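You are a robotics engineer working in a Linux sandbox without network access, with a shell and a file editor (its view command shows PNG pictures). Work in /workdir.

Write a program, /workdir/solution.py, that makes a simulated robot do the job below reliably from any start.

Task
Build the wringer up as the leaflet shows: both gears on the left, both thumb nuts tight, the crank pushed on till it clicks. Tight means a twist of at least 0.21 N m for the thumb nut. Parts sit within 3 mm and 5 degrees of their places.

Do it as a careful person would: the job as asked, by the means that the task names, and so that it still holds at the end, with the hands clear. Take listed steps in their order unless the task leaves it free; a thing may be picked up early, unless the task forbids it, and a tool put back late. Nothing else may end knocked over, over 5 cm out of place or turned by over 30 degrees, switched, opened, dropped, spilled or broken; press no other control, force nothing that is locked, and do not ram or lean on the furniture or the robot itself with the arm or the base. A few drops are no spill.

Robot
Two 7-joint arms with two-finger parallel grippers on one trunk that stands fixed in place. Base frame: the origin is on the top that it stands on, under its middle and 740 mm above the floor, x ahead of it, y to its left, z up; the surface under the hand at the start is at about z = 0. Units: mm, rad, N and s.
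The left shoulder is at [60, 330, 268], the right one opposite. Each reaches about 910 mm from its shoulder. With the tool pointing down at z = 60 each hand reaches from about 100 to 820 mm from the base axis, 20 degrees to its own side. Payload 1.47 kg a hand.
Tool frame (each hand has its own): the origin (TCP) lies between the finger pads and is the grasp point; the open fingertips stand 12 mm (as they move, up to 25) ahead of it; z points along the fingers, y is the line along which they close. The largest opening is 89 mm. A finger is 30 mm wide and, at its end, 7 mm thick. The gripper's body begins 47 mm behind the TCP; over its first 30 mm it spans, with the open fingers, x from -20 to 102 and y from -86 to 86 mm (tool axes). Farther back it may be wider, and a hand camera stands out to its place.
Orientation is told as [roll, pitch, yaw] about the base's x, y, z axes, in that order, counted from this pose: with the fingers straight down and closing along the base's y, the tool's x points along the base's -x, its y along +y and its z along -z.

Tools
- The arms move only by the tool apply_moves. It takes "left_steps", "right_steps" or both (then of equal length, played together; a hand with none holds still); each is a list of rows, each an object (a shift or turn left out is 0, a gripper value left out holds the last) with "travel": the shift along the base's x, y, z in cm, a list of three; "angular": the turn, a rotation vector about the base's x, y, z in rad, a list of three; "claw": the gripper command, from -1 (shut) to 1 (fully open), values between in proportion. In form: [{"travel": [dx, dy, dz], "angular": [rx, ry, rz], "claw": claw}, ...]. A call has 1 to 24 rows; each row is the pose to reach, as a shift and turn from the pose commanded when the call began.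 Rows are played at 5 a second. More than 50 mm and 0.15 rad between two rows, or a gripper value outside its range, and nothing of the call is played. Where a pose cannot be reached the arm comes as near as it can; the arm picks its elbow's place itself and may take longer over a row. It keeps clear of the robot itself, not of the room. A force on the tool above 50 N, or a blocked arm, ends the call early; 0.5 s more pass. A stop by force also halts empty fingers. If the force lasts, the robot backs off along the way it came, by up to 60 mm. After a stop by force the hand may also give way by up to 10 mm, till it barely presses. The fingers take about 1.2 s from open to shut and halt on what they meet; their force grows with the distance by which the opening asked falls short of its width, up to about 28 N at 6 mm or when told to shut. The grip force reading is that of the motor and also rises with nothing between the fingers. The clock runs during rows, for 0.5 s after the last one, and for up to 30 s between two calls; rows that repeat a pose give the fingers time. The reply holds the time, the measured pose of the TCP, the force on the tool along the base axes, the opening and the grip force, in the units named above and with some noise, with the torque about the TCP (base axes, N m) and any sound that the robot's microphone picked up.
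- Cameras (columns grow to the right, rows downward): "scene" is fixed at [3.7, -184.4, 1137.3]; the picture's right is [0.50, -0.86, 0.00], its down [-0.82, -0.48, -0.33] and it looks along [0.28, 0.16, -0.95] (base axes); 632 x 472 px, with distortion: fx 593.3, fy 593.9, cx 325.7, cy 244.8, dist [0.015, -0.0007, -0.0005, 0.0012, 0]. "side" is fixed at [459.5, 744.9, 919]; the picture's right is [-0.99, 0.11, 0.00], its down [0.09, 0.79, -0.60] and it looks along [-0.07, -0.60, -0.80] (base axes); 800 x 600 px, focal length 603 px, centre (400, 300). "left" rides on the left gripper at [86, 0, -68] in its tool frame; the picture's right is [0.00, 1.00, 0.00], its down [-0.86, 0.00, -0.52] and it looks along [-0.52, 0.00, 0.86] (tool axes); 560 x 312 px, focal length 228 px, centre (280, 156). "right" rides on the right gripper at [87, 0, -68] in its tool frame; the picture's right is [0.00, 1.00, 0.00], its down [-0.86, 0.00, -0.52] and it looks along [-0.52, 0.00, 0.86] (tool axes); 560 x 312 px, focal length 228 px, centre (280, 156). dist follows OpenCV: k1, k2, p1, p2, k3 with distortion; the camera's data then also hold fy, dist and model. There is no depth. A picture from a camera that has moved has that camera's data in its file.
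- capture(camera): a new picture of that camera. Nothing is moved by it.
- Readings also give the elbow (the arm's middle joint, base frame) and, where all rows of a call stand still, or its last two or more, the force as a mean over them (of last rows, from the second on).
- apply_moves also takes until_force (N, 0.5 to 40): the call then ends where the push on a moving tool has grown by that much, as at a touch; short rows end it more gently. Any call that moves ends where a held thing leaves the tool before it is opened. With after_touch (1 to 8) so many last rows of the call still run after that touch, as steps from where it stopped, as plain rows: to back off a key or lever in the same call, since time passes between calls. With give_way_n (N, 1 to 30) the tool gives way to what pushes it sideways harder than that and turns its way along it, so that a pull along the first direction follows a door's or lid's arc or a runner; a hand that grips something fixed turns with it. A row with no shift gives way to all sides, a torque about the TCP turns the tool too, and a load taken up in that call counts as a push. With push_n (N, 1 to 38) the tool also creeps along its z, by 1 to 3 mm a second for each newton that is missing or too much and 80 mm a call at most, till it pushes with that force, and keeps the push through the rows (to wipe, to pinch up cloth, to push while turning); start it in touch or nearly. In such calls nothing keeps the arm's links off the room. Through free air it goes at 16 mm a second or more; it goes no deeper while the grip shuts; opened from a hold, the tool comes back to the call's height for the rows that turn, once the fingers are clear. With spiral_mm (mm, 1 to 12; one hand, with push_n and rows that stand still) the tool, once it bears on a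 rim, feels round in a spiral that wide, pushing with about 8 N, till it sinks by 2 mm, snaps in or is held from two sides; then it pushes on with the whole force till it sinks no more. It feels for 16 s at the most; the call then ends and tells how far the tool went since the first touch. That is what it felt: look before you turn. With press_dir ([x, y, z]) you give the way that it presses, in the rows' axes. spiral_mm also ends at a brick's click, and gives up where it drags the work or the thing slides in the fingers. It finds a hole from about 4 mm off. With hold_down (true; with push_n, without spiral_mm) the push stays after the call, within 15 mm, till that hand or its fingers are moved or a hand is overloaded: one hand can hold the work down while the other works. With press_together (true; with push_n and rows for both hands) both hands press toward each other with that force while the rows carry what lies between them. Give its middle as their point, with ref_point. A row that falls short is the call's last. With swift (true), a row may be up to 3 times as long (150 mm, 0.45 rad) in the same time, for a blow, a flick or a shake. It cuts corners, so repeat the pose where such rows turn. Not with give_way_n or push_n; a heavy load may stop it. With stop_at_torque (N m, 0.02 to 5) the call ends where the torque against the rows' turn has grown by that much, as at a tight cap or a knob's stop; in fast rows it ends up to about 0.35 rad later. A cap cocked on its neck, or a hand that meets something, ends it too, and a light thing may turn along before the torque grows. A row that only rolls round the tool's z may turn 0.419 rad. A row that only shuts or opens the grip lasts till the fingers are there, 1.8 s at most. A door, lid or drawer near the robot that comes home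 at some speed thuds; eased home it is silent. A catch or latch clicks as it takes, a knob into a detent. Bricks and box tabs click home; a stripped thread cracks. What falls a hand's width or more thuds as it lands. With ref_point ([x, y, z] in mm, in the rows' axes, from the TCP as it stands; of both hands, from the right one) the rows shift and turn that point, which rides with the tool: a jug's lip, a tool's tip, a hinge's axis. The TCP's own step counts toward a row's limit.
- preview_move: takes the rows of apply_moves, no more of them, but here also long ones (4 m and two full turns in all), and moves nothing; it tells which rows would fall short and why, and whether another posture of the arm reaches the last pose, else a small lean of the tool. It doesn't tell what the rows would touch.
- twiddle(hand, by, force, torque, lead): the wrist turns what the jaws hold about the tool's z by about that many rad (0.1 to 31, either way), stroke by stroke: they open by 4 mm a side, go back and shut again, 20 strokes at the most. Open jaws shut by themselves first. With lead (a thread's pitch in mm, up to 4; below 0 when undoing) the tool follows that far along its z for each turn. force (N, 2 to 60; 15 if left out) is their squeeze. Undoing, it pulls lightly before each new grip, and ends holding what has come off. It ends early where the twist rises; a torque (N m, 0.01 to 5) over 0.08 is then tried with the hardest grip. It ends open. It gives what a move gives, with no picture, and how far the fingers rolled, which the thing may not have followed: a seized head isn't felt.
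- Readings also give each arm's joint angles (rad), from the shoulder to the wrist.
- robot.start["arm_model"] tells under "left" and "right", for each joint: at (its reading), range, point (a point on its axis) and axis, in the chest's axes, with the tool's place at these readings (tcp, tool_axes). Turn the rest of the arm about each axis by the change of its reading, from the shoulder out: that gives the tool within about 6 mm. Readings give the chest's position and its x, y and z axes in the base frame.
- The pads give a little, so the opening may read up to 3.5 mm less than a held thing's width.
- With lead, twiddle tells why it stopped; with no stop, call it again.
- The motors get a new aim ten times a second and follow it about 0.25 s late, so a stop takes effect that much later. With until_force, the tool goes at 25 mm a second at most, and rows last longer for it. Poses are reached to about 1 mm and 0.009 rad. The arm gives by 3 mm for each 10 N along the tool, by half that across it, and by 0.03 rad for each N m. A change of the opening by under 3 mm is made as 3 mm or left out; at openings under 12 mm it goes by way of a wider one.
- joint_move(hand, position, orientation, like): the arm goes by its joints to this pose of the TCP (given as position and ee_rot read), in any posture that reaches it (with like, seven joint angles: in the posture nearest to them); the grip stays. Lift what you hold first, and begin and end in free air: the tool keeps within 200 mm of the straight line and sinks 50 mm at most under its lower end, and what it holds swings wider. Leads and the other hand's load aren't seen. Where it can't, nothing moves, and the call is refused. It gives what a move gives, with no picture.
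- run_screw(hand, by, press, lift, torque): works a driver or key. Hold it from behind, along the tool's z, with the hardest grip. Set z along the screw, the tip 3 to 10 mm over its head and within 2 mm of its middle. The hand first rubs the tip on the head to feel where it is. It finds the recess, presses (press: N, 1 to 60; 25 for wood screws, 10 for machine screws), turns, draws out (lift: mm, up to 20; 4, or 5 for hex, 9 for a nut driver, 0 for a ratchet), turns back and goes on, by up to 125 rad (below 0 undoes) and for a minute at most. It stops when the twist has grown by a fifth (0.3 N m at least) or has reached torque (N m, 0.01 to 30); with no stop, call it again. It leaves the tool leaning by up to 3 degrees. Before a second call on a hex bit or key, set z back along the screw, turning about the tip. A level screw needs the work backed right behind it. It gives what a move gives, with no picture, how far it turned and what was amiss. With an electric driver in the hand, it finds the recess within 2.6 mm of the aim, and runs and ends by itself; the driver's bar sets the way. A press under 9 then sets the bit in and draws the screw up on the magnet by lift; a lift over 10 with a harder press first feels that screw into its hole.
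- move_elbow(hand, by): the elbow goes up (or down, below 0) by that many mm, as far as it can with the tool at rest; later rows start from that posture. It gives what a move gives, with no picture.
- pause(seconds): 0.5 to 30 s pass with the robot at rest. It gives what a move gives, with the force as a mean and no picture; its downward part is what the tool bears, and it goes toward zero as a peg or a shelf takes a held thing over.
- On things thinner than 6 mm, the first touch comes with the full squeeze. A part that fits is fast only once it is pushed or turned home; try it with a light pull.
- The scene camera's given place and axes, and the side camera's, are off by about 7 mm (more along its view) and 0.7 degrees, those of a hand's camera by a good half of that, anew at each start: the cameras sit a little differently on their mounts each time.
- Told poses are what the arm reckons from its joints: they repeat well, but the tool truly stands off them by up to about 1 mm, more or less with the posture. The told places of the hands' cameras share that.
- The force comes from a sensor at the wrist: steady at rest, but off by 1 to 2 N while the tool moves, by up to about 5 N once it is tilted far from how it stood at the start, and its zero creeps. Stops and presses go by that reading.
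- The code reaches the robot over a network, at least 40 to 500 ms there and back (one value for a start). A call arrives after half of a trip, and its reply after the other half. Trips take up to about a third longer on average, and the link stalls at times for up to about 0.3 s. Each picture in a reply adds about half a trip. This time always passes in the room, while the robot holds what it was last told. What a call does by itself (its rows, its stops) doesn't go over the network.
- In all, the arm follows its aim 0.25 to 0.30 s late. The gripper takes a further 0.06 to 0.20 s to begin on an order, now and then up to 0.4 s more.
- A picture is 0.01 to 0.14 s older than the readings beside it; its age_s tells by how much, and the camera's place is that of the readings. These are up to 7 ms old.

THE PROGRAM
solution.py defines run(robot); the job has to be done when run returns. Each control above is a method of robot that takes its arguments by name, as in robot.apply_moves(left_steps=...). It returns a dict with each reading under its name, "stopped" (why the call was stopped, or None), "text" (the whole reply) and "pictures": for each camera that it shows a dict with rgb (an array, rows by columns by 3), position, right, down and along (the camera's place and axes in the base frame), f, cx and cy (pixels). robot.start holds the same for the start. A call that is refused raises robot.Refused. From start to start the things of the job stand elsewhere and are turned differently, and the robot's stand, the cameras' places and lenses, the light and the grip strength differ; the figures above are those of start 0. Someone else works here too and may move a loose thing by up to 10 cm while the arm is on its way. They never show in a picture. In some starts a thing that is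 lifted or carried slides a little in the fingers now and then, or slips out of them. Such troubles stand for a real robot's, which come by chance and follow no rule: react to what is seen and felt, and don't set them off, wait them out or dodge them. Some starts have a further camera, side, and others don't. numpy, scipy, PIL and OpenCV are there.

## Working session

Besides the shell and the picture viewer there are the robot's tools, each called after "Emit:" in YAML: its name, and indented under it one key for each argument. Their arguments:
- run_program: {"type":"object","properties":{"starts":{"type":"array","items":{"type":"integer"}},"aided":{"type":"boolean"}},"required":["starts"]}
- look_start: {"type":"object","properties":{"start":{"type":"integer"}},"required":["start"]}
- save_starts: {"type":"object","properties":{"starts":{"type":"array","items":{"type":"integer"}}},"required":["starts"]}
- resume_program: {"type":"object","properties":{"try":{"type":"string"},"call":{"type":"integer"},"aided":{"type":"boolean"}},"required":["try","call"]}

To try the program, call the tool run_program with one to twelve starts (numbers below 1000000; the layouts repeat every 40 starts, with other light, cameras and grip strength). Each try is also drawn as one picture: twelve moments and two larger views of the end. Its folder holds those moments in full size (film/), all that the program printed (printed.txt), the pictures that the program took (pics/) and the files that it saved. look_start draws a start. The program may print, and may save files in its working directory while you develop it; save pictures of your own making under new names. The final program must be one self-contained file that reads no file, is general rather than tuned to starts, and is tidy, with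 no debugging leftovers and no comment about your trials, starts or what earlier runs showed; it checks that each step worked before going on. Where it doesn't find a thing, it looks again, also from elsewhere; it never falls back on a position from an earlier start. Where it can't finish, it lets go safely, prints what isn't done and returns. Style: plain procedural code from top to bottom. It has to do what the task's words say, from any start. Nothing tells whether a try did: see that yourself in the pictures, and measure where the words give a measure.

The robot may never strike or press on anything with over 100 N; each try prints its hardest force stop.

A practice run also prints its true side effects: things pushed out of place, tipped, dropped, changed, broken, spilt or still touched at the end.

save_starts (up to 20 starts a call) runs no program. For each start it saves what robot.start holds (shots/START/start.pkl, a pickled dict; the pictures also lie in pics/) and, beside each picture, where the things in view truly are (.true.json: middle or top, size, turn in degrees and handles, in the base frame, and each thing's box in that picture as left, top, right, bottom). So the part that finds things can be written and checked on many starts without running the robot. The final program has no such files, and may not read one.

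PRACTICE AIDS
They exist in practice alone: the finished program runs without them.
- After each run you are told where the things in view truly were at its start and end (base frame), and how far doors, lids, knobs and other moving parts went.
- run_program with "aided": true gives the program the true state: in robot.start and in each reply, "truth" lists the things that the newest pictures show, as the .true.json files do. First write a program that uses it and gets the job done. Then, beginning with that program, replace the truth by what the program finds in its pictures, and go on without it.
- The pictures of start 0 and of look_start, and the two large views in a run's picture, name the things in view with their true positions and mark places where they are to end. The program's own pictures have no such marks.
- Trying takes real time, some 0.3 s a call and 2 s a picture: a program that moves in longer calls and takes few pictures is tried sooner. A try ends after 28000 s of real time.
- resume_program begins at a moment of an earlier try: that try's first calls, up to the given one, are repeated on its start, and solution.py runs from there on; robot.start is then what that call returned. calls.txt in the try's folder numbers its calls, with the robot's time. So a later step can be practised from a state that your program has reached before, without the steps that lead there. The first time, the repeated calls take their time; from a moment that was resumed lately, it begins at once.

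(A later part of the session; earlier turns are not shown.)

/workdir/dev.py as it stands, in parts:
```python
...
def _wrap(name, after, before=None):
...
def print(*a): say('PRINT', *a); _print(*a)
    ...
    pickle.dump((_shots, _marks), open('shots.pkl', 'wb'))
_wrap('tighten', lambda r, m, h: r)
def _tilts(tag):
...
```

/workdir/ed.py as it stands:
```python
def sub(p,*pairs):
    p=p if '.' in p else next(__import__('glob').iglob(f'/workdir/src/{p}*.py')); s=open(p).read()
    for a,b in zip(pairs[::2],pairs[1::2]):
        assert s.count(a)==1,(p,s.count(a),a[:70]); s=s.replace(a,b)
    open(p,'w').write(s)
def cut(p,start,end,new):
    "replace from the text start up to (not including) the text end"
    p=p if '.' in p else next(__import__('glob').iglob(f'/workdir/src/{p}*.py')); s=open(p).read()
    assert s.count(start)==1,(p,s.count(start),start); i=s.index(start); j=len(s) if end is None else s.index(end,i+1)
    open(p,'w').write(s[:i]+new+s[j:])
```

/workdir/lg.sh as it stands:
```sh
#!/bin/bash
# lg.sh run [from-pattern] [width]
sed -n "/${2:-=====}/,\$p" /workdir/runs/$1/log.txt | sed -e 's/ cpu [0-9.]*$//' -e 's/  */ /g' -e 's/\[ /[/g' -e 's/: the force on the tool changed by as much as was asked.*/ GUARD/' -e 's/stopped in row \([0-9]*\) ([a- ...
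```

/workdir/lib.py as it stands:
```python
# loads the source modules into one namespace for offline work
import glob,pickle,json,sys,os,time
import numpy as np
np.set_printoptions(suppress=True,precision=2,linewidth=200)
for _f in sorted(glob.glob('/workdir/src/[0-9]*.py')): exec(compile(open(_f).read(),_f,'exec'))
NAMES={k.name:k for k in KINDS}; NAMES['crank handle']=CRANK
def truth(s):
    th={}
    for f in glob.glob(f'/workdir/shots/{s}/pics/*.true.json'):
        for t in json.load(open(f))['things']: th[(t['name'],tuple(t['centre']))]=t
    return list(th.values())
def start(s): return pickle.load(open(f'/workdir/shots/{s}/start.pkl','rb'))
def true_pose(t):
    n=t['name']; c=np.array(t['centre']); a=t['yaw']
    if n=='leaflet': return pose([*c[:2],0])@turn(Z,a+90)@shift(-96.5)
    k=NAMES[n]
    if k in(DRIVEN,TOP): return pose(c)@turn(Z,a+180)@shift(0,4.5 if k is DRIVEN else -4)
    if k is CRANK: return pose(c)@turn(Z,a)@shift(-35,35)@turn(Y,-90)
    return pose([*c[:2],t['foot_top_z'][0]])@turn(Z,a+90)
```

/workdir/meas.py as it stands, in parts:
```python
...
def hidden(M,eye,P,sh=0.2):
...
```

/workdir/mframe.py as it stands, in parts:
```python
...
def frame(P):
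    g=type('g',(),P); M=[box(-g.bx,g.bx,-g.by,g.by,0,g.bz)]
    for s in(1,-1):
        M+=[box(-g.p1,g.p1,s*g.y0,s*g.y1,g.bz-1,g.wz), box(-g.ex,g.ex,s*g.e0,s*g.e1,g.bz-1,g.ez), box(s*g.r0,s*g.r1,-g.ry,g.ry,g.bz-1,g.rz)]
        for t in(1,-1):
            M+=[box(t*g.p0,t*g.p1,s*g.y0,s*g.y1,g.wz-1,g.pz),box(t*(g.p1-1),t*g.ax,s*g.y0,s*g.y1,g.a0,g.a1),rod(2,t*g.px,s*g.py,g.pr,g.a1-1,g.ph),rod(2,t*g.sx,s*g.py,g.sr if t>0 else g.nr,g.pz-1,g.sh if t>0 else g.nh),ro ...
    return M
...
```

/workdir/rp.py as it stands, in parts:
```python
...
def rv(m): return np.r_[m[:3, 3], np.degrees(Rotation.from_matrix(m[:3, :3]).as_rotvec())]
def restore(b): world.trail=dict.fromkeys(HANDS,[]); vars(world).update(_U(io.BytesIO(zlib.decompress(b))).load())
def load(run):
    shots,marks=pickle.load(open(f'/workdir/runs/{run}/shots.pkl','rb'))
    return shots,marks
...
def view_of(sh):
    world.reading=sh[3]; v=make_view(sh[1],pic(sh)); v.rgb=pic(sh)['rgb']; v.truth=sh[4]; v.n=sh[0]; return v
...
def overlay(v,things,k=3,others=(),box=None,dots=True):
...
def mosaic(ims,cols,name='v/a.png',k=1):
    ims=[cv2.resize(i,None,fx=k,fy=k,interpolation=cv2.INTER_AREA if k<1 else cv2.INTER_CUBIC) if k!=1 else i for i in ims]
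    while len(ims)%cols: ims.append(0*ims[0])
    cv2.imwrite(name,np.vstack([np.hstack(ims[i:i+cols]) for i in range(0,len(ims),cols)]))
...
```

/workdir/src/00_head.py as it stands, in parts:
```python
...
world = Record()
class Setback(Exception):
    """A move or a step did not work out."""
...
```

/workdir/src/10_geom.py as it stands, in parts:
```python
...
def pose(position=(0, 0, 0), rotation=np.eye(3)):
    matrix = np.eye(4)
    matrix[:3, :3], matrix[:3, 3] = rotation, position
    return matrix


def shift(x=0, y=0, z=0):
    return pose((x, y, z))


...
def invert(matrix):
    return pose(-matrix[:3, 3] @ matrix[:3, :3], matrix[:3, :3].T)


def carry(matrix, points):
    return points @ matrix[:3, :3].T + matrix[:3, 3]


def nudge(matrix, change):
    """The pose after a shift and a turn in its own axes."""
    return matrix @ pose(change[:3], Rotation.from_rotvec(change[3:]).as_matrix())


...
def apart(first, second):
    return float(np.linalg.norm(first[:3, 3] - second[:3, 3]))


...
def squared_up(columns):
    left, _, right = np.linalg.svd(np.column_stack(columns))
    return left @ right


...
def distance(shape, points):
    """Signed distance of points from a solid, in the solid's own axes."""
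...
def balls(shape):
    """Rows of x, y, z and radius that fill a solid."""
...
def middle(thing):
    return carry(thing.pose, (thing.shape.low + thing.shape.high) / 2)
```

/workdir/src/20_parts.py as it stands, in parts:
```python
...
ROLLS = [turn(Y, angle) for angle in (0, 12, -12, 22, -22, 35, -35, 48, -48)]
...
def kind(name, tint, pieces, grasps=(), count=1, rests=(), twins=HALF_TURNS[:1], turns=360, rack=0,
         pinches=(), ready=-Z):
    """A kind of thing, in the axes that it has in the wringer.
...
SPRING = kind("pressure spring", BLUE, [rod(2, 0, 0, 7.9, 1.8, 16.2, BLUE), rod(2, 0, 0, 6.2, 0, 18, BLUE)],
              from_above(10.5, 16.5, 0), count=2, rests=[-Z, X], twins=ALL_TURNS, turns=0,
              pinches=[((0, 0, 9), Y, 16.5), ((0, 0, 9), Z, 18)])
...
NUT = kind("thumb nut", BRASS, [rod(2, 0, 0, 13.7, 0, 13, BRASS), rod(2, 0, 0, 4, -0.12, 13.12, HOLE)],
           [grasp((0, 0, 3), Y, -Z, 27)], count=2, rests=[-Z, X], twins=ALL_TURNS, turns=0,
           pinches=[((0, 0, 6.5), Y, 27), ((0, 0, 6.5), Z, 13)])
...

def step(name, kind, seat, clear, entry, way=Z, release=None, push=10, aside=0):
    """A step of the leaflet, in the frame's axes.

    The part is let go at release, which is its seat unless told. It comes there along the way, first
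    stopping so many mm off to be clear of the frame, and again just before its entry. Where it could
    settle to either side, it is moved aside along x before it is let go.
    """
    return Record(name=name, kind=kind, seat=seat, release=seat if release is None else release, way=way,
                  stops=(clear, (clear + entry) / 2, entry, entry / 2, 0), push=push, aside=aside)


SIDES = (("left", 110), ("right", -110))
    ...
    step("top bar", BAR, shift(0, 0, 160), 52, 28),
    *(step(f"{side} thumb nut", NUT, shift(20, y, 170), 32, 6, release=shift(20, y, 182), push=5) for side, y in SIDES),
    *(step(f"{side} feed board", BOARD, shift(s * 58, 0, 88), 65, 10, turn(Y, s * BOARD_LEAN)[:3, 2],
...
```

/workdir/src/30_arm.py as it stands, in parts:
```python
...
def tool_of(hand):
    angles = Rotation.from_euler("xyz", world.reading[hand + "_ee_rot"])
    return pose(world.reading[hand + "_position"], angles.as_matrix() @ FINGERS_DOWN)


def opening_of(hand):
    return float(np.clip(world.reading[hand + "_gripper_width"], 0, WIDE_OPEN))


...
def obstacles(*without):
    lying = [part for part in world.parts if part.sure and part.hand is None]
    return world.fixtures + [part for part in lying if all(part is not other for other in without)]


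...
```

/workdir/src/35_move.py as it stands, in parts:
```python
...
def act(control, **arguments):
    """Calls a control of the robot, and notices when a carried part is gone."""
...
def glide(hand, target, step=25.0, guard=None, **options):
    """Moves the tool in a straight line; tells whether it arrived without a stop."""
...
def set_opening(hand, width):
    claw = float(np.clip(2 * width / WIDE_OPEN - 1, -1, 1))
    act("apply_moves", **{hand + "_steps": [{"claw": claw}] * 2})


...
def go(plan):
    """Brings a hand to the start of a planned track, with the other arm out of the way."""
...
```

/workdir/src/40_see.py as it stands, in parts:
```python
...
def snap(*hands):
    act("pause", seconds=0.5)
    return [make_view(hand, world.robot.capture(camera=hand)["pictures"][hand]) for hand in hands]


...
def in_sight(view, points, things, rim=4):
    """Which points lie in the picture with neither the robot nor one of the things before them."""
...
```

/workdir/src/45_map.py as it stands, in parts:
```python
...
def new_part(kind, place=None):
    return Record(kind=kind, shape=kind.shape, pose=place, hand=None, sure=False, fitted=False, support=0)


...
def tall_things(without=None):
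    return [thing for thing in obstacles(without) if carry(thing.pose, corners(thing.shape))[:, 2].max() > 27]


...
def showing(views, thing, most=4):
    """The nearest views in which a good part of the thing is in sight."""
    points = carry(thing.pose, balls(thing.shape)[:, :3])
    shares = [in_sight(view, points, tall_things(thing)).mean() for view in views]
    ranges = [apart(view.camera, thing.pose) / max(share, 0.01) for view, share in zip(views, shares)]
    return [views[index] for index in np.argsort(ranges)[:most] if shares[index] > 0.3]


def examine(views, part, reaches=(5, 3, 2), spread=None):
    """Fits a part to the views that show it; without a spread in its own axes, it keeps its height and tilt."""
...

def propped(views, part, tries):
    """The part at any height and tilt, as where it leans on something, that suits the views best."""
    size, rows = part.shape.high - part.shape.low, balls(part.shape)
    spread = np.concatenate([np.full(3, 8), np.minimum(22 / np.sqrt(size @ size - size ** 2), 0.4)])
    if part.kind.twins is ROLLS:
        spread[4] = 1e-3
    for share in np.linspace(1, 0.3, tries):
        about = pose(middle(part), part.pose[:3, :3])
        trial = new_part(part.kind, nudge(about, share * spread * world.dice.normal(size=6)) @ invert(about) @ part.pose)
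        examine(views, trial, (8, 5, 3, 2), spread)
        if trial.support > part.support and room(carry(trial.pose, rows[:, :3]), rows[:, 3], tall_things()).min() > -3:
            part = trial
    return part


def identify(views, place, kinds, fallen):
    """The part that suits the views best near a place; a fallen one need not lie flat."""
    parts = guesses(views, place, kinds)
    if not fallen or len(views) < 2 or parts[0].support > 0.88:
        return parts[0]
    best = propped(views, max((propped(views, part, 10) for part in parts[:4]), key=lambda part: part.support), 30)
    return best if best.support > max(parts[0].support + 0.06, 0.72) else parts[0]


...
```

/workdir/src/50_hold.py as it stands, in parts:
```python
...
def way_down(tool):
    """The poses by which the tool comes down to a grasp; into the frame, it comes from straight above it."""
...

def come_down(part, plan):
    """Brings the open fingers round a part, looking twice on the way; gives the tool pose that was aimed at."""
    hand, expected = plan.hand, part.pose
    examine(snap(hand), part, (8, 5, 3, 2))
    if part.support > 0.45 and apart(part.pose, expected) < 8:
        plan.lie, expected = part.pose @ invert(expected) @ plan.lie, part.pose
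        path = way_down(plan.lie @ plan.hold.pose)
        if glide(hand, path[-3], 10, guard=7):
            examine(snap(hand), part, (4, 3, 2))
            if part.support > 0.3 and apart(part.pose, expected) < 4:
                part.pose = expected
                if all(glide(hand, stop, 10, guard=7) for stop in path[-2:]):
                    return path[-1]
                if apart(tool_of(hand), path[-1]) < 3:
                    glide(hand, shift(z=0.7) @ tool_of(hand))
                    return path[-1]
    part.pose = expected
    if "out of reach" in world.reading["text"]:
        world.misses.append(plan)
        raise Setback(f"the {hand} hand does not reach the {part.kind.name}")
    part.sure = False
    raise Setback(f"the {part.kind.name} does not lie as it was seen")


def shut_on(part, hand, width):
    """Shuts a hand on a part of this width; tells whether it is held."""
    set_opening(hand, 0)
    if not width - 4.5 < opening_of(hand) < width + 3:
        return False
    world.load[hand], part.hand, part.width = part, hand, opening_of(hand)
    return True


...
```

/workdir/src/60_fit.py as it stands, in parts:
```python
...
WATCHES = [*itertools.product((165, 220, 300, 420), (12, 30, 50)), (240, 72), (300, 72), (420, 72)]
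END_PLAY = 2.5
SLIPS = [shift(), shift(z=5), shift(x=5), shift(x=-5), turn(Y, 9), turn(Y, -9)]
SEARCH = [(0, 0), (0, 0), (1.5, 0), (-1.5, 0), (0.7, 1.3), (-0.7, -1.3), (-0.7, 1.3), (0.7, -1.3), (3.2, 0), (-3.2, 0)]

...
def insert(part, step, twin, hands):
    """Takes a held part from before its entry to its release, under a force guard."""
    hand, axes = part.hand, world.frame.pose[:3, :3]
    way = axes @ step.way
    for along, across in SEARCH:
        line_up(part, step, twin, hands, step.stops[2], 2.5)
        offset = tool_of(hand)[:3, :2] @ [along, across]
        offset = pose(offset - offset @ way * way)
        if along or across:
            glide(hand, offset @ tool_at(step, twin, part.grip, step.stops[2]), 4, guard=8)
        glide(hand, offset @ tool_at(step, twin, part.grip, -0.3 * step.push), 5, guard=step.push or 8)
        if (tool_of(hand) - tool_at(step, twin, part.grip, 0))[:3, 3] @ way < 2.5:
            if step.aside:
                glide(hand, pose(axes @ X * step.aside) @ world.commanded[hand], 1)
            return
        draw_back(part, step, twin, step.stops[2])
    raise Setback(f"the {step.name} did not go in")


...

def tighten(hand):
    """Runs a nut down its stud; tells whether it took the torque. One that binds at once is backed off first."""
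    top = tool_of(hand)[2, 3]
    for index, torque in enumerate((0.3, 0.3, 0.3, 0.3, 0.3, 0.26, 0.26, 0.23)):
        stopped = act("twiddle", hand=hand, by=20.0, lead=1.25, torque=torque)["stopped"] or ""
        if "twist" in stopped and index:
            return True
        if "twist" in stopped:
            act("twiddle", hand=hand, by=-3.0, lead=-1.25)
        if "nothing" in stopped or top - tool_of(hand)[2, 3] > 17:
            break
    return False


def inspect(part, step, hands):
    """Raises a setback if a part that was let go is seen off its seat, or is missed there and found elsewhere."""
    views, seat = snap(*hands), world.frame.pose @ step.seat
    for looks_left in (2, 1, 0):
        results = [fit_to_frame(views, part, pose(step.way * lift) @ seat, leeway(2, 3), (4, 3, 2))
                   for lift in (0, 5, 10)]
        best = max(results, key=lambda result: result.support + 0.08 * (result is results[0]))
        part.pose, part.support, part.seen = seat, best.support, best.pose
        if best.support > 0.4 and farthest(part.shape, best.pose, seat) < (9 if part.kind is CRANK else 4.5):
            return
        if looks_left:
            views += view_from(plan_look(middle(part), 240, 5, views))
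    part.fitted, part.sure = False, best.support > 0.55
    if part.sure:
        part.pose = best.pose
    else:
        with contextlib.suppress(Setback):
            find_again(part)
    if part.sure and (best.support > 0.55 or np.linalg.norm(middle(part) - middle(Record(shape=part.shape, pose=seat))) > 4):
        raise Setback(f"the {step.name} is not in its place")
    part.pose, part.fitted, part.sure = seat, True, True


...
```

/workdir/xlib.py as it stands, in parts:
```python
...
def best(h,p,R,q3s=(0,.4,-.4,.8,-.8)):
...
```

```bash
cd /workdir; cat > t_x.py <<'EOF'
from rp import *
shots,marks=load('021_start55')
m=[m for m in marks if m[0]=='pick_up' and m[1]<423][-1]; restore(m[2])
g=[s for s in shots if m[1]<s[0]<=423]
p=[p for p in world.parts if p.kind is SPRING and not p.fitted][0]
ims=[]
for s in g:
    v=view_of(s); pts=carry(p.pose,balls(p.shape)[:,:3]); print(s[0],rv(v.tool),pts,[in_sight(v,pts,[t]).mean() for t in tall_things(p)], in_sight(v,pts,[]))
    ims.append(overlay(v,[p],k=2))
mosaic(ims,1)
EOF
python t_x.py
```

```text
420 [ 240.8   117.5   120.7  -156.    -89.69   -0.16] [[240.13 117.27   9.03]
 [240.13 118.26   9.03]
 [241.12 117.27   9.03]
 [241.12 118.26   9.03]
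 [240.62 117.77   6.23]
 [240.62 117.77  11.83]] [np.float64(1.0), np.float64(1.0), np.float64(1.0), np.float64(1.0), np.float64(1.0), np.float64(1.0), np.float64(1.0), np.float64(1.0), np.float64(1.0), np.float64(1.0), np.float64(1.0)] [ True  True  True  True  True  True]
423 [240.6  117.8   75.7  155.64  90.42   0.  ] [[240.13 117.27   9.03]
 [240.13 118.26   9.03]
 [241.12 117.27   9.03]
 [241.12 118.26   9.03]
 [240.62 117.77   6.23]
 [240.62 117.77  11.83]] [np.float64(1.0), np.float64(0.0), np.float64(1.0), np.float64(1.0), np.float64(1.0), np.float64(1.0), np.float64(1.0), np.float64(1.0), np.float64(1.0), np.float64(1.0), np.float64(1.0)] [ True  True  True  True  True  True]
```

View /workdir/v/a.png

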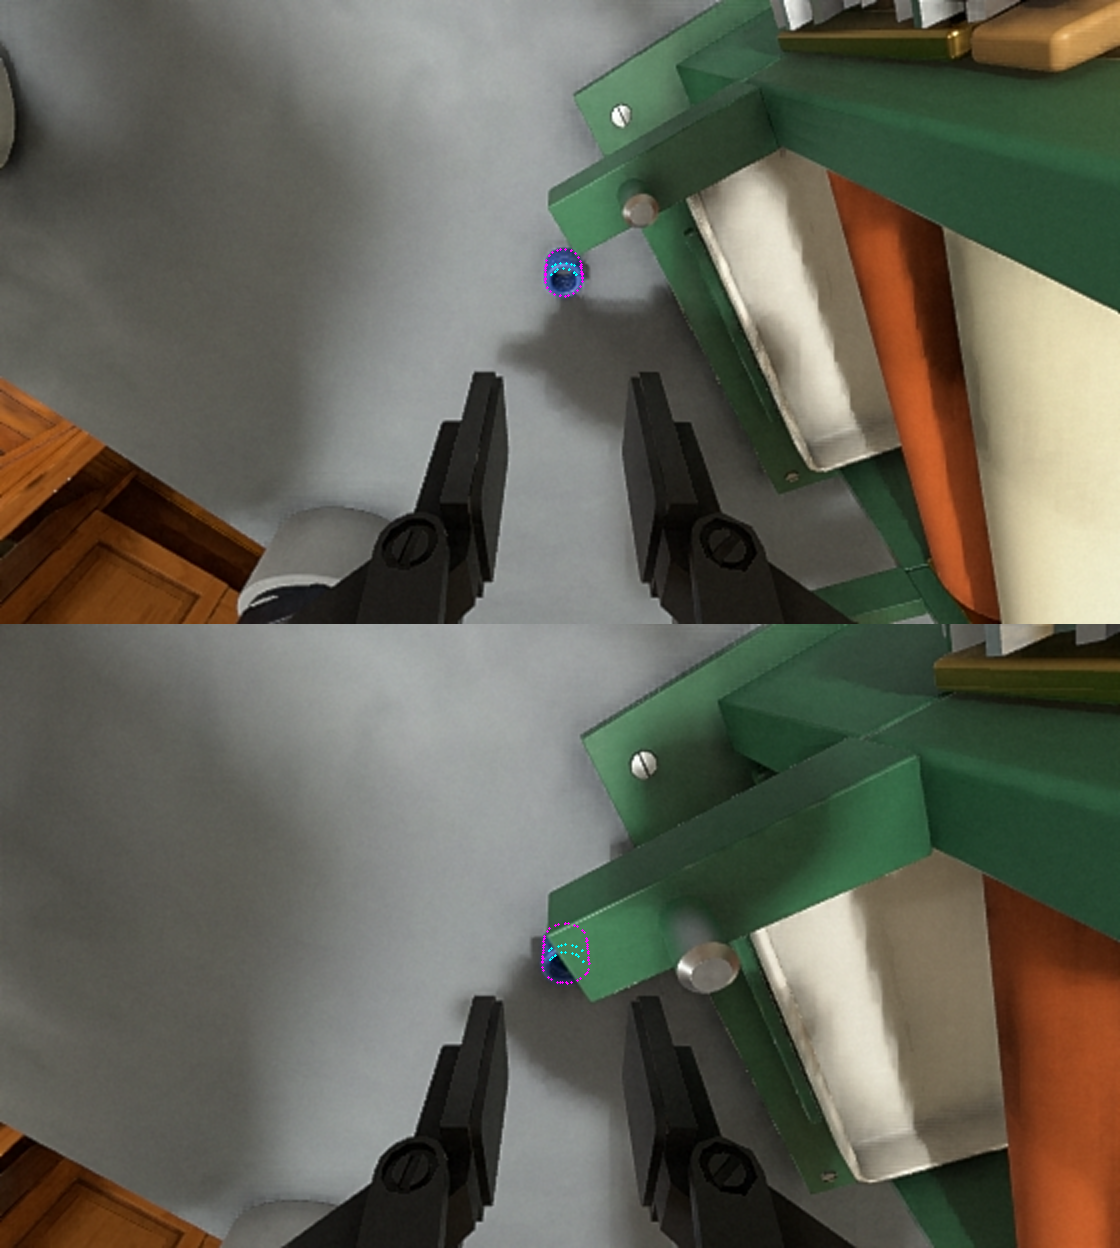

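```bash
cd /workdir; cat > /tmp/e.py <<'EOF'
from ed import *
cut('50','def come_down','def shut_on','''def lies_still(hand, part, reaches, least, within):
    """Fits a part to a new picture; tells whether it is within so many mm of its old place, or else hidden."""
    views, expected = showing(snap(hand), part), part.pose
    examine(views, part, reaches)
    if views and (part.support < least or apart(part.pose, expected) > within):
        part.pose = expected
        return False
    return True


def come_down(part, plan):
    """Brings the open fingers round a part, looking twice on the way; gives the tool pose that was aimed at."""
    hand, mapped = plan.hand, part.pose
    if lies_still(hand, part, (8, 5, 3, 2), 0.45, 8):
        plan.lie, seen = part.pose @ invert(mapped) @ plan.lie, part.pose
        path = way_down(plan.lie @ plan.hold.pose)
        if glide(hand, path[-3], 10, guard=7) and lies_still(hand, part, (4, 3, 2), 0.3, 4):
            part.pose = seen
            if all(glide(hand, stop, 10, guard=7) for stop in path[-2:]):
                return path[-1]
            if apart(tool_of(hand), path[-1]) < 3:
                glide(hand, shift(z=0.7) @ tool_of(hand))
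                return path[-1]
    world.misses.append(plan)
    if "out of reach" in world.reading["text"]:
        raise Setback(f"the {hand} hand does not reach the {part.kind.name}")
    part.sure = False
    raise Setback(f"the {part.kind.name} does not lie as it was seen")


''')
cut('45','def propped','def identify','''def from_things(part, things):
    """The gap between a part and the nearest of these things."""
    rows = balls(part.shape)
    return min((distance(thing.shape, carry(invert(thing.pose) @ part.pose, rows[:, :3])) - rows[:, 3]).min()
               for thing in things)


def propped(views, part, tries):
    """The part at any height and tilt, as where it leans on something, that suits the views best."""
    size = part.shape.high - part.shape.low
    spread = np.concatenate([np.full(3, 8), np.minimum(22 / np.sqrt(size @ size - size ** 2), 0.4)])
    if part.kind.twins is ROLLS:
        spread[4] = 1e-3
    for share in np.linspace(1, 0.3, tries):
        about = pose(middle(part), part.pose[:3, :3])
        stray = nudge(about, share * spread * world.dice.normal(size=6)) @ invert(about)
        trial = new_part(part.kind, stray @ part.pose)
        examine(views, trial, (8, 5, 3, 2), spread)
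        if (trial.support > part.support and from_things(trial, tall_things()) > -3
                and (from_things(trial, obstacles() + world.racks) < 4 or trial.support > part.support + 0.25)):
            part = trial
    return part


''')
cut('60','def tighten','def inspect','''def centre_on_nut(hand, step, height):
    """Sets the open jaws squarely round a nut that stands so high over its seat."""
    tool = world.commanded[hand]
    upright = pose(tool[:3, 3], squared_up([tool[:3, 0] * [1, 1, 0], tool[:3, 1] * [1, 1, 0], -Z]))
    off = (world.frame.pose @ step.seat @ shift(z=height) @ NUT.grasps[0].pose - tool)[:3, 3]
    if opening_of(hand) < 30:
        glide(hand, shift(z=4) @ tool)
        set_opening(hand, 42)
    glide(hand, pose(off - np.clip(off, -0.6, 0.6)) @ upright, 4, guard=8)


def tighten(hand, step):
    """Runs a nut down its stud; tells whether it took the torque. One that binds early is backed off first."""
    turned, misses = 0, 0
    for by, torque in ((6, 0.3), *[(20, 0.3)] * 5, (20, 0.26), (20, 0.26), (20, 0.23)):
        reply = act("twiddle", hand=hand, by=by, lead=PITCH, torque=torque)
        turned, stopped = turned + reply["fingers rolled"], reply["stopped"] or ""
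        if "twist" in stopped and turned > 20:
            return True
        if "twist" in stopped:
            act("twiddle", hand=hand, by=-3.0, lead=-PITCH)
        misses += "nothing" in stopped
        if misses > 1 or turned > 100:
            break
        centre_on_nut(hand, step, max(10 - turned * PITCH / (2 * np.pi), 2))
    return False


''')
sub('60','tighten(hand)\n','tighten(hand, step)\n','END_PLAY = 2.5\n','END_PLAY = 2.5\nPITCH = 1.25\n','@ way < 2.5:','@ way < step.short:')
sub('20','push=10, aside=0):','push=10, aside=0, short=2.5):','push=push, aside=aside)','push=push, aside=aside, short=short)',
'''Where it could
    settle to either side, it is moved aside along x before it is let go.''','''It is in when it is
    less than short from its release. Where it could settle to either side, it is then moved aside along x.''',
'''release=shift(20, y, 182), push=5) for side, y in SIDES),''','''release=shift(20, y, 182), push=5, short=-0.2)
      for side, y in SIDES),''')
sub('dev.py',"_wrap('tighten', lambda r, m, h: r)","_wrap('tighten', lambda r, m, h, s: r)\n_wrap('centre_on_nut', lambda r, m, h, s, z: f'{z:.1f} moved {(tool_of(h) - m)[:3, 3]}', lambda h, s, z: tool_of(h))")
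EOF
PYTHONPATH=. python /tmp/e.py; ./lg.sh 021_start65 "===== right thumb" 200 | grep -v "route none" | sed -n '68,130p'; grep -h "insert at.* 1[78][0-9]\.[0-9] " runs/02*/log.txt runs/018*/log.txt | awk '{print $3,$4,$5,$6,$7,$8,$9}' | tr -s ' ' | head -50
```

```text
[885 1906] identify 1 views at [345. -283.1 12. ]: pressure block 0.18 [337.4 -284.2 23.3] up [-0.6 -0. -0.8]
[926 1980] identify 1 views at [342.5 -380.6 0. ]: pressure block 0.00 [329.5 -349.4 11.5] up [0. -1. 0.]
[929 1985] identify 1 views at [347.5 -348.1 0. ]: thumb nut 0.14 [351.2 -327.3 13.7] up [-1. -0. -0.]
[932 2009] identify 1 views at [402.5 -363.1 90. ]: thumb nut 0.82 [401.3 -361.6 96.7] up [0. -0. 1.]
[936 2016] identify 2 views at [402.5 -363.1 90. ]: thumb nut 0.77 [400.8 -362.3 96.8] up [0. -0. 1.]
[936 2016] find_again thumb nut
[943 2031] examine 0.75 [-1.2 -0.3 0.4]
[948 2039] pick_up thumb nut right sup 0.75 moved [0.1 -0.2 0.1] width 28.5 cost 0.0 lean 0
[951 2046] post_watcher ['left', 'right'] cam [111. 154. 142.]
[954 2047] mg 2 sup 0.68 change [4.4 2.1 2.3 0.1 -0.7 0. ] at [16.3 -112. 216.1 1.1 0. 179.9] 
[959 2052] mg 2 sup 0.61 change [2.5 -0.2 -1.3 0. -0.2 -0. ] at [17.3 -109.5 186.8 0.6 0. 179.9] 
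[963 2055] mg 2 sup 0.65 change [0.7 -0.3 -0.4 -0. 0.3 -0. ] at [18.8 -109.9 187.2 0.8 -0.2 -179.6] 
[965 2058] insert at [19.9 -110.1 180.7 0. 0. 179.9] F [-0.4, 0.0, -0.8]
[966 2058] twiddle right [362.4, -361.5, 203.2] [-0.6, -0.6, -0.1] 7.8 | fingers rolled: 3.84 / strokes: 2 / stopped: the grip shut on nothing
[966 2080] tighten False
[987 2115] identify 1 views at [535. -308.1 0. ]: thumb nut 0.93 [536.6 -305.5 6.6] up [-0. -0. 1.]
[991 2123] identify 2 views at [535. -308.1 0. ]: thumb nut 0.94 [536.2 -305.6 6.6] up [-0. 0. 1.]
[991 2123] find_again thumb nut
[991 2123] PRINT right thumb nut: the right thumb nut is not in its place
[991 2123] ===== right thumb nut
[991 2123] plan_relay False
[991 2123] PRINT right thumb nut: no way was found to bring the right thumb nut to its place
[991 2123] ===== right thumb nut
[997 2137] identify 1 views at [537.5 -310.6 0. ]: thumb nut 0.93 [536.7 -305.3 6.6] up [-0. -0. 1.]
[1000 2142] identify 2 views at [537.5 -310.6 0. ]: thumb nut 0.93 [536.2 -305.3 6.6] up [-0. 0. 1.]
[1000 2142] find_again thumb nut
[1000 2142] plan_relay False
[1000 2142] PRINT right thumb nut: no way was found to bring the right thumb nut to its place
[1000 2142] ===== right thumb nut
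[1006 2154] identify 1 views at [537.5 -310.6 0. ]: thumb nut 0.92 [536.7 -305.4 6.6] up [-0. 0. 1.]
[1009 2160] identify 2 views at [537.5 -310.6 0. ]: thumb nut 0.94 [536.1 -305.3 6.6] up [-0. -0. 1.]
[1009 2160] find_again thumb nut
[1009 2160] plan_relay False
[1009 2160] PRINT right thumb nut: no way was found to bring the right thumb nut to its place
[1009 2160] ===== right thumb nut
[1015 2172] identify 1 views at [537.5 -308.1 0. ]: thumb nut 0.93 [536.7 -305.4 6.6] up [-0. 0. 1.]
[1018 2178] identify 2 views at [537.5 -308.1 0. ]: thumb nut 0.96 [536.3 -305.5 6.6] up [-0. -0. 1.]
[1018 2178] find_again thumb nut
[1018 2178] plan_relay False
[1018 2178] PRINT right thumb nut: no way was found to bring the right thumb nut to its place
[1018 2178] ===== right thumb nut
[1024 2190] identify 1 views at [535. -308.1 0. ]: thumb nut 0.93 [536.8 -305.7 6.6] up [-0. 0. 1.]
[1028 2197] identify 2 views at [535. -308.1 0. ]: thumb nut 0.94 [536.3 -305.5 6.6] up [0. 0. 1.]
[1028 2197] find_again thumb nut
[1028 2197] plan_relay False
[1028 2197] PRINT right thumb nut: no way was found to bring the right thumb nut to its place
[1028 2197] ===== right thumb nut
[1034 2211] identify 1 views at [532.5 -308.1 0. ]: thumb nut 0.92 [536.8 -305.5 6.6] up [0. 0. 1.]
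[1038 2218] identify 2 views at [532.5 -308.1 0. ]: thumb nut 0.93 [536.1 -305.6 6.6] up [0. 0. 1.]
[1038 2218] find_again thumb nut
[1038 2218] plan_relay False
[1038 2218] PRINT right thumb nut: no way was found to bring the right thumb nut to its place
[1038 2218] ===== right thumb nut
[1044 2233] identify 1 views at [535. -310.6 0. ]: thumb nut 0.93 [536.6 -305.7 6.6] up [-0. 0. 1.]
[1048 2240] identify 2 views at [535. -310.6 0. ]: thumb nut 0.94 [536.2 -305.7 6.6] up [0. 0. 1.]
[1048 2240] find_again thumb nut
[1048 2240] plan_relay False
[1048 2240] PRINT right thumb nut: no way was found to bring the right thumb nut to its place
[1048 2240] ===== right thumb nut
[1054 2255] identify 1 views at [537.5 -308.1 0. ]: thumb nut 0.94 [536.6 -305.8 6.6] up [-0. 0. 1.]
[1057 2260] identify 2 views at [537.5 -308.1 0. ]: thumb nut 0.96 [536.1 -305.8 6.6] up [0. 0. 1.]
[1057 2260] find_again thumb nut
[1057 2260] plan_relay False
insert at [ 20. 109.9 180.5 -0.4
insert at [ 19.6 -110.1 180.5 0.3
insert at [ 19.9 110.4 179.9 0.2
insert at [ 20.4 -109.6 181.5 0.1
insert at [ 20. 110. 180.3 0.2
insert at [ 19.7 -109.8 180.4 0.1
insert at [ 20.1 109.8 180.7 -0.
insert at [ 20.1 -110. 180.6 0.2
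insert at [ 19.6 110.1 180.1 -0.
insert at [ 20.3 -110.3 180.3 0.1
insert at [ 20.1 110.1 180.4 0.
insert at [ 19.8 109.8 180.4 0.
insert at [ 20.5 -110.1 183.5 0.
insert at [ 19.9 -110.1 180.7 0.
insert at [ 20.2 110.2 180.3 0.3
insert at [ 20. -110. 181.1 0.1
insert at [ 19.9 110.2 180.5 0.3
insert at [ 20.6 -109.5 181.1 0.1
insert at [ 19.6 109.4 180.5 0.2
insert at [ 19.7 -109.3 180.3 0.2
insert at [ 20.2 110.1 180.4 0.1
insert at [ 19.5 -109.6 180.6 -0.1
insert at [ 20.5 109.9 180.2 -0.1
insert at [ 20.2 -110.2 180.8 -0.3
insert at [ 20.3 110.2 180.1 -0.3
insert at [ 20.3 -110. 180.5 0.3
insert at [ 20.3 110.1 180.7 -0.1
insert at [ 19.6 -110. 180.6 -0.3
```

```bash
cd /workdir; cat build.sh; cat drop.py; cat exp.py | head -40; ls runs/021_start65/*.bin runs/021_start73/*.bin | tr '\n' ' '; sed -n '960,968p' runs/021_start65/calls.txt
```

```text
#!/bin/bash
# usage: build.sh [extra files...]  -> solution.py
cd /workdir; cat src/[0-9]*.py "$@" > solution.py; python3 -m py_compile solution.py && wc -l solution.py


# ======== deliberate drops (development only)
_dropped, _nofit, _now = set(), [False], [None]
_rng = np.random.default_rng(int(''.join(c for c in __import__('os').getcwd().split('start')[-1] if c.isdigit()) or 0))
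_LATE = int(''.join(c for c in __import__('os').getcwd().split('start')[-1] if c.isdigit()) or 0) % 2 == 0
_post = post_watcher
def post_watcher(part, plan):
    if not _LATE or _now[0] in _dropped or _rng.random() > 0.55: return _post(part, plan)
    _dropped.add(_now[0]); hand = plan.hand; back = unit((part.home.path[-1][:3, 3] - tool_of(hand)[:3, 3]) * [1, 1, 0])
    top = pose(back * _rng.uniform(0, 90) + Z * _rng.uniform(5, 30)) @ world.commanded[hand]; glide(hand, top); pace = _rng.choice([0, 3, 8])
    claw = 2 * min(part.width + 14, 89) / 89 - 1; let_go(part, sure=False)
    act('apply_moves', **{hand + '_steps': [{'travel': (-back * pace * k / 10).tolist(), **({'claw': claw} if k > 1 else {})} for k in range(1, 7)]})
    act('pause', seconds=1); world.commanded[hand] = tool_of(hand); part.pose = world.commanded[hand] @ part.grip
    say('DROP', part.kind.name, f'late pace {pace} from', middle(part) - world.frame.pose[:3, 3])
    raise Setback('dropped on purpose')
_pick = pick_up
def pick_up(part, plan):
    _pick(part, plan)
    if _now[0] in _dropped or _LATE: return
    _dropped.add(_now[0]); hand = plan.hand; rows = hand_balls(part.width + 14, part); things = obstacles() + world.unknown
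    for attempt in range(30):
        tilt = _rng.choice([0, 0, 30, -30, 55, -55]) if not is_large(part.kind) else _rng.choice([0, 0, 0, 8, -8])
        here = world.commanded[hand]; top = shift(z=_rng.uniform(10, 70)) @ here @ turn(Y, tilt)
        way = turn(Z, _rng.uniform(-60, 60))[:3, :3] @ unit((middle(world.frame) - here[:3, 3]) * [1, 1, 0]); pace = _rng.choice([0, 10, 20, 35])
        path = [top] + [pose(way * pace * k) @ top for k in (2, 4, 6)]; j = joints_of(hand)[None]; ok = True
        for t in [blend(here, top, .5)] + path:
            j, good = solve(world.arms[hand], t, j, 10); ok = ok and good[0] and slack(hand, j, rows, things, 12, other_arm(hand))[0] > 0
        if ok: break
    else: top, pace, tilt = here, 0, 0
    glide(hand, top); claw = 2 * min(part.width + 14, 89) / 89 - 1; let_go(part, sure=False)
    r = act('apply_moves', **{hand + '_steps': [{'travel': (way * pace * k / 10).tolist(), **({'claw': claw} if k > 1 else {})} for k in range(1, 7)]})
    act('pause', seconds=1); world.commanded[hand] = tool_of(hand); part.pose = world.commanded[hand] @ part.grip
    say('DROP', part.kind.name, f'tilt {tilt} pace {pace} from', middle(part))
    raise Setback('dropped on purpose')
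_do = do_step
def do_step(step):
    _now[0] = step.name
    if not _nofit[0]: return _do(step)
    _step_start(step); part, plan = fetch(step); put_down(part, part.home); part.fitted = True
_complete = complete
def complete(step):
    global _fails
    _fails = 0
    try: _complete(step)
    except Setback as e:
        say('FAILED', step.name, e); _nofit[0] = True
        if any(world.load.values()) or _LATE: raise
        sp = [p for p in world.parts if p.kind is step.kind and not p.fitted]; p = min(sp, key=lambda p: p.sure); p.fitted = True; p.sure = False
_find = find_again
def find_again(part):
    global _fails
    if _fails > 0: raise Setback('not found again')
    try: _find(part)
    except Setback: _fails += 1; raise
_shove, _shoves = shove, [0]
def shove(hand, travel, guard):
    _shoves[0] += 1
    _shove(hand, travel, 6 if _shoves[0] == 1 else guard); say('shove', guard, world.reading[hand + '_ft_force'], tool_of(hand)[:3, 3])
_wrap('claim', lambda r, m, f: 'TRUTH ' + str([(t['centre'], t['yaw'], t.get('tilt')) for t in {tuple(t['centre']): t for s in _shots[-2:] for t in s[4] or []}.values() if t['name'].startswith(f.kind.name) and np.linalg.norm(t['centre'] - middle(f)) < 40]) if _now[0] else None)

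def run(robot):
    wake_up(robot); np.set_printoptions(suppress=True, precision=2, linewidth=200)
    h='left'
    def mv(t, n=1, **k):
        act('apply_moves', **{h+'_steps': [{'travel': (np.array(t)*(i+1)/n/10).tolist()} for i in range(n)]}, **k); return tool_of(h)[:3,3]
    p0=mv([0,0,0]); print('start',p0, robot.start['left_position'])
    for name,seq in (('zero',[[0,0,0]]*4),('tiny',[[.1,0,0]]*6),('1mm',[[1,0,0],[-1,0,0]]*4),('z10',[[0,0,-10],[0,0,10]]*4),('y30',[[0,30,0],[0,-30,0]]*3)):
        c=None; out=[]
        for t in seq:
            p0=p0+t; out.append((mv(t)-p0).round(1).tolist())
        print(name,out)
    out=[]
    for t in [[0,0,-10],[0,0,10]]*3:
        p0=p0+t; out.append((mv(t,3,until_force=8)-p0).round(1).tolist()); act('pause',seconds=1); out.append((tool_of(h)[:3,3]-p0).round(1).tolist())
    print('guard',out)
    r=act('twiddle',hand=h,by=1.5,lead=1.25,torque=0.3); print(r['text']); print(r.keys())
runs/021_start65/ck_00_134.bin runs/021_start65/ck_01_166.bin runs/021_start65/ck_02_198.bin runs/021_start65/ck_02_211.bin runs/021_start65/ck_02_284.bin runs/021_start65/ck_03_342.bin runs/021_start65/ck_04_383.bin runs/021_start65/ck_05_420.bin runs/021_start65/ck_06_455.bin runs/021_start65/ck_07_495.bin runs/021_start65/ck_08_531.bin runs/021_start65/ck_09_563.bin runs/021_start65/ck_10_595.bin runs/021_start65/ck_11_1000.bin runs/021_start65/ck_11_1009.bin runs/021_start65/ck_11_1018.bin runs/021_start65/ck_11_1028.bin runs/021_start65/ck_11_1038.bin runs/021_start65/ck_11_1048.bin runs/021_start65/ck_11_1057.bin runs/021_start65/ck_11_1066.bin runs/021_start65/ck_11_633.bin runs/021_start65/ck_11_650.bin runs/021_start65/ck_11_710.bin runs/021_start65/ck_11_792.bin runs/021_start65/ck_11_844.bin runs/021_start65/ck_11_991.bin runs/021_start73/ck_00_153.bin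 runs/021_start73/ck_01_185.bin runs/021_start73/ck_02_217.bin runs/021_start73/ck_03_250.bin runs/021_start73/ck_04_290.bin runs/021_start73/ck_05_335.bin runs/021_start73/ck_06_369.bin runs/021_start73/ck_06_380.bin runs/021_start73/ck_07_427.bin runs/021_start73/ck_08_461.bin runs/021_start73/ck_09_494.bin runs/021_start73/ck_10_529.bin runs/021_start73/ck_11_569.bin runs/021_start73/ck_12_631.bin runs/021_start73/ck_13_665.bin runs/021_start73/ck_14_697.bin 960 2054.0 s apply_moves
961 2055.1 s pause
962 2055.1 s capture
963 2055.3 s capture
964 2056.9 s apply_moves
965 2058.0 s apply_moves
966 2080.4 s twiddle
967 2081.8 s apply_moves
968 2083.2 s apply_moves
```

```bash
cd /workdir; cat > solution.py <<'EOF'
import numpy as np
def run(robot):
    def nut(tag):
        r=robot.capture(camera='right'); r2=robot.capture(camera='left')
        print(tag,[(t['centre'],t.get('tilt')) for t in (r.get('truth') or [])+(r2.get('truth') or []) if t['name'].startswith('thumb')])
    r=robot.pause(seconds=0.5); print(r['right_position'],r['right_ee_rot'],r['right_gripper_width']); nut('held')
    robot.apply_moves(right_steps=[{'claw':42/44.5-1}]*2); robot.pause(seconds=2); nut('open')
    p=np.array(r['right_position']); goal=np.array([360.3,-360.3,207.8])
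    r=robot.apply_moves(right_steps=[{'travel':((goal-p)/10*k/4).tolist()} for k in (1,2,3,4)],until_force=8); print(r['right_position'],r['stopped']); nut('centred')
    for by in (6,20,20,20):
        r=robot.twiddle(hand='right',by=by,lead=1.25,torque=0.3); print(r['right_position'],r['right_gripper_width'],r['stopped'],r.get('fingers rolled')); nut('tw')
    print([k for k in r])
EOF
```

```text
(no output)
```

Emit:
resume_program:
  try: "021_start65"
  call: 965
  aided: true

```text
start 65: the program ran to its end; ended at 2016 s after 22 calls; force stops 4, the hardest at 57 N; side effects: wr nut0 on the floor; picture: runs/022_start65/film.png
truly, at the start (base frame, mm): drip pan middle [387.0, -582.0, 10.0], turned -91.0 degrees; bearing fork middle [229.0, -340.0, 25.0], turned 122.0 degrees; bearing fork middle [354.0, -450.0, 25.0], turned 125.0 degrees; driven roller middle [249.0, 61.0, 30.0], turned -180.0 degrees; top roller middle [323.0, 69.0, 30.0], turned -180.0 degrees; pressure block middle [189.0, -511.0, 11.0], turned -120.0 degrees; pressure block middle [129.0, -625.0, 11.0], turned -41.0 degrees; pressure spring middle [481.0, -332.0, 9.0], turned 67.0 degrees; pressure spring middle [238.0, -389.0, 9.0], turned 44.0 degrees; top bar middle [530.0, -585.0, 17.0], turned -90.0 degrees; feed board middle [399.0, 76.0, 16.0], turned -93.0 degrees; feed board middle [481.0, 79.0, 16.0], turned -88.0 degrees; thumb nut middle [183.0, -571.0, 7.0], turned -80.0 degrees; thumb nut middle [267.0, -646.0, 7.0], turned 32.0 degrees; crank handle middle [617.0, 75.0, 12.0], turned -16.0 degrees
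truly, at the end (base frame, mm): drip pan middle [340.0, -250.0, 20.0], turned -90.0 degrees; bearing fork middle [340.0, -140.0, 101.0], turned 90.0 degrees; bearing fork middle [340.0, -360.0, 101.0], turned 90.0 degrees; driven roller middle [339.0, -256.0, 88.0], turned 0.0 degrees; top roller middle [341.0, -247.0, 124.0], turned 180.0 degrees; pressure block middle [340.0, -360.0, 141.0], turned -90.0 degrees; pressure spring middle [338.0, -139.0, 150.0], turned 67.0 degrees; pressure spring middle [339.0, -360.0, 151.0], turned 134.0 degrees; top bar middle [340.0, -250.0, 166.0], turned -90.0 degrees; feed board middle [399.0, 76.0, 16.0], turned -93.0 degrees; feed board middle [481.0, 79.0, 16.0], turned -88.0 degrees; thumb nut middle [-181.0, -1762.0, -727.0], turned -143.0 degrees; thumb nut middle [360.0, -140.0, 178.0], turned -45.0 degrees; crank handle middle [617.0, 75.0, 12.0], turned -16.0 degrees; leaflet middle [644.0, -206.0, 133.0], turned -88.0 degrees
[399.7, -359.9, 119.7] [0.0, 0.003, -3.134] 6.8
held [([-181.0, -1762.0, -727.0], 90), ([360.0, -140.0, 178.0], 0), ([-181.0, -1762.0, -727.0], 90), ([360.0, -140.0, 178.0], 0)]
open [([-181.0, -1762.0, -727.0], 90), ([360.0, -140.0, 178.0], 0), ([-181.0, -1762.0, -727.0], 90), ([360.0, -140.0, 178.0], 0)]
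[382.7, -360.3, 160.2] stopped in row 3 (right hand): the force on the tool changed by as much as was asked; the commanded pose now lies on the row's line, as far along as the tool got
centred [([-181.0, -1762.0, -727.0], 90), ([360.0, -140.0, 178.0], 0), ([-181.0, -1762.0, -727.0], 90), ([360.0, -140.0, 178.0], 0)]
[382.8, -359.0, 159.7] 0.0 the jaws are shut, and hold nothing 0.0
tw [([-181.0, -1762.0, -727.0], 90), ([360.0, -140.0, 178.0], 0), ([-181.0, -1762.0, -727.0], 90), ([360.0, -140.0, 178.0], 0)]
[382.8, -359.0, 159.7] 0.0 the jaws are shut, and hold nothing 0.0
tw [([-181.0, -1762.0, -727.0], 90), ([360.0, -140.0, 178.0], 0), ([-181.0, -1762.0, -727.0], 90), ([360.0, -140.0, 178.0], 0)]
[382.8, -359.0, 159.6] 0.0 the jaws are shut, and hold nothing 0.0
tw [([-181.0, -1762.0, -727.0], 90), ([360.0, -140.0, 178.0], 0), ([-181.0, -1762.0, -727.0], 90), ([360.0, -140.0, 178.0], 0)]
[382.8, -359.0, 159.7] 0.0 the jaws are shut, and hold nothing 0.0
tw [([-181.0, -1762.0, -727.0], 90), ([360.0, -140.0, 178.0], 0), ([-181.0, -1762.0, -727.0], 90), ([360.0, -140.0, 178.0], 0)]
['stopped', 'text', 'time', 'left_position', 'left_ee_rot', 'left_ft_force', 'left_mean force', 'left_moment', 'left_gripper_width', 'left_grasp_force', 'left_joint angles', 'left_elbow', 'right_position', 'right_ee_rot', 'right_ft_force', 'right_mean force', 'right_moment', 'right_gripper_width', 'right_grasp_force', 'right_joint angles', 'right_elbow', 'chest position', 'chest axes', 'stops so far', 'fingers rolled', 'strokes', 'truth', 'pictures']
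```

```bash
cd /workdir; for s in 51 54 57 58 59 69 76; do echo $s $(grep -c "left the tool" runs/021_start$s/log.txt) $(grep -A1 "insert at.* 1[78][0-9]\.[0-9] " runs/021_start$s/log.txt | head -2 | cut -c1-110); done
```

```text
51 2 [503 929] insert at [ 19.9 110.4 179.9 0.2 -0.3 149.9] F [0.4, -0.6, -0.3] cpu 0.4 [504 929] twiddle left [359.6, 160.2, 204.5] [0.1, 0.0, -0.1] 42.1 | fingers rolled: 19.373 / strokes: 7
54 0 [524 1001] insert at [ 20. 110. 180.3 0.2 -0.2 -120.1] F [-0.6, 0.6, 0.0] cpu 0.8 [525 1001] twiddle right [359.7, 159.9, 203.1] [-0.9, 0.5, 0.1] 42.1 | fingers rolled: 19.024 / strokes: 7
57 0 [536 1042] insert at [ 20.1 109.8 180.7 -0. -0. 149.8] F [0.0, 0.5, -0.8] cpu 0.4 [537 1042] twiddle left [359.9, 160.2, 205.5] [0.0, 0.6, -0.1] 42.2 | fingers rolled: 19.373 / strokes: 7
58 2 [570 1165] insert at [ 19.6 110.1 180.1 -0. 0.2 -120.1] F [-0.7, 0.3, -0.5] cpu 0.5 [571 1165] twiddle right [360.4, 160.9, 205.6] [-0.4, 0.4, 0.1] 41.1 | fingers rolled: 18.5 / strokes: 7
59 0 [511 909] insert at [ 20.1 110.1 180.4 0. -0.2 -119.7] F [-0.2, -1.0, 0.5] cpu 1.0 [512 909] twiddle right [359.7, 109.3, 206.1] [0.5, -0.8, 0.8] 42.0 | fingers rolled: 18.5 / strokes: 7
69 1 [604 1062] insert at [ 20.2 110.2 180.3 0.3 0.1 149.9] F [0.9, 0.0, -0.4] cpu 0.4 [605 1062] twiddle left [359.9, 160.6, 203.4] [0.0, -0.3, 0.5] 41.9 | fingers rolled: 19.373 / strokes: 7
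76 0 [547 1056] insert at [ 19.6 109.4 180.5 0.2 -0.1 -120. ] F [0.0, 0.7, 0.4] cpu 0.4 [548 1056] twiddle right [361.0, 209.4, 205.0] [-0.3, 0.1, 0.9] 42.0 | fingers rolled: 16.947 / strokes: 6
```

```bash
cd /workdir; cat > solution.py <<'EOF'
import numpy as np
def run(robot):
    def nut(tag):
        r=robot.capture(camera='right')
        print(tag,[(t['centre'],t.get('tilt'),t['yaw']) for t in (r.get('truth') or []) if t['name'].startswith('thumb') and t['centre'][2]>100])
    def mv(t,**k):
        r=robot.apply_moves(right_steps=[{'travel':(np.array(t)/10*i/4).tolist()} for i in (1,2,3,4)],**k); print('  ',t,r['right_position'],r['right_ft_force'],r['stopped']); return r
    def claw(w): robot.apply_moves(right_steps=[{'claw':w/44.5-1}]*2)
    r=robot.pause(seconds=0.5); print(r['right_position'],r['right_ee_rot'],r['right_gripper_width']); nut('held')
    claw(42); robot.pause(seconds=2); nut('open')
    mv([3,0,0]); claw(0); nut('shut off centre'); claw(42); robot.pause(seconds=2); nut('open again'); mv([-3,0,0])
    for by in (6,20,20,20):
        r=robot.twiddle(hand='right',by=by,lead=1.25,torque=0.3); print(r['right_position'],r['right_gripper_width'],r['stopped'],r.get('fingers rolled')); nut('tw')
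EOF
```

```text
(no output)
```

Emit:
resume_program:
  try: "021_start59"
  call: 511
  aided: true

```text
start 59: the program ran to its end; ended at 1096 s after 20 calls; force stops 0; side effects: none; picture: runs/023_start59/film.png
truly, at the start (base frame, mm): drip pan middle [408.0, -314.0, 10.0], turned -78.0 degrees; bearing fork middle [281.0, -255.0, 25.0], turned 11.0 degrees; bearing fork middle [240.0, -348.0, 25.0], turned -124.0 degrees; driven roller middle [249.0, 311.0, 30.0], turned -180.0 degrees; top roller middle [323.0, 319.0, 30.0], turned -180.0 degrees; pressure block middle [194.0, -51.0, 11.0], turned 110.0 degrees; pressure block middle [121.0, -118.0, 11.0], turned 150.0 degrees; pressure spring middle [660.0, -260.0, 9.0], turned 122.0 degrees; pressure spring middle [442.0, -82.0, 9.0], turned 172.0 degrees; top bar middle [530.0, -335.0, 17.0], turned -90.0 degrees; feed board middle [404.0, 316.0, 16.0], turned -85.0 degrees; feed board middle [477.0, 318.0, 16.0], turned -93.0 degrees; thumb nut middle [256.0, -430.0, 7.0], turned 164.0 degrees; thumb nut middle [300.0, -382.0, 7.0], turned 90.0 degrees; crank handle middle [606.0, 362.0, 12.0], turned 23.0 degrees; leaflet middle [636.0, 63.0, 133.0], turned -91.0 degrees
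truly, at the end (base frame, mm): drip pan middle [340.0, 0.0, 20.0], turned -90.0 degrees; bearing fork middle [340.0, 110.0, 101.0], turned 90.0 degrees; bearing fork middle [340.0, -110.0, 101.0], turned -90.0 degrees; driven roller middle [340.0, -4.0, 88.0], turned -180.0 degrees; top roller middle [341.0, 4.0, 124.0], turned -180.0 degrees; pressure block middle [340.0, 110.0, 141.0], turned 90.0 degrees; pressure block middle [340.0, -110.0, 141.0], turned -90.0 degrees; pressure spring middle [338.0, 110.0, 150.0], turned 115.0 degrees; pressure spring middle [339.0, -110.0, 150.0], turned 143.0 degrees; top bar middle [340.0, 1.0, 166.0], turned -90.0 degrees; feed board middle [404.0, 316.0, 16.0], turned -85.0 degrees; feed board middle [477.0, 318.0, 16.0], turned -93.0 degrees; thumb nut middle [256.0, -430.0, 7.0], turned 164.0 degrees; thumb nut middle [360.0, 110.0, 178.0], turned 139.0 degrees; crank handle middle [606.0, 362.0, 12.0], turned 23.0 degrees; leaflet middle [636.0, 63.0, 133.0], turned -91.0 degrees
[360.2, 109.2, 209.4] [0.004, 0.011, -2.091] 27.9
held [([360.0, 110.0, 187.0], 0, 151.0)]
open [([360.0, 110.0, 185.0], 0, 143.0)]
   [3, 0, 0] [363.1, 108.9, 209.2] [0.7, -0.6, 1.2] None
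shut off centre [([360.0, 110.0, 185.0], 0, 143.0)]
open again [([360.0, 110.0, 185.0], 0, 143.0)]
   [-3, 0, 0] [359.7, 109.4, 209.0] [-0.1, -0.7, 0.3] None
[360.2, 109.3, 208.0] 42.0 None 6.004
tw [([360.0, 110.0, 184.0], 0, 158.0)]
[359.8, 109.1, 205.2] 41.7 None 18.85
tw [([360.0, 110.0, 180.0], 0, 155.0)]
[359.8, 109.1, 203.6] 41.1 the twist at the wrist rose to the torque asked for 12.444
tw [([360.0, 110.0, 178.0], 0, 139.0)]
[359.9, 109.4, 203.5] 41.1 the twist at the wrist rose to the torque asked for 0.017
tw [([360.0, 110.0, 178.0], 0, 139.0)]
```

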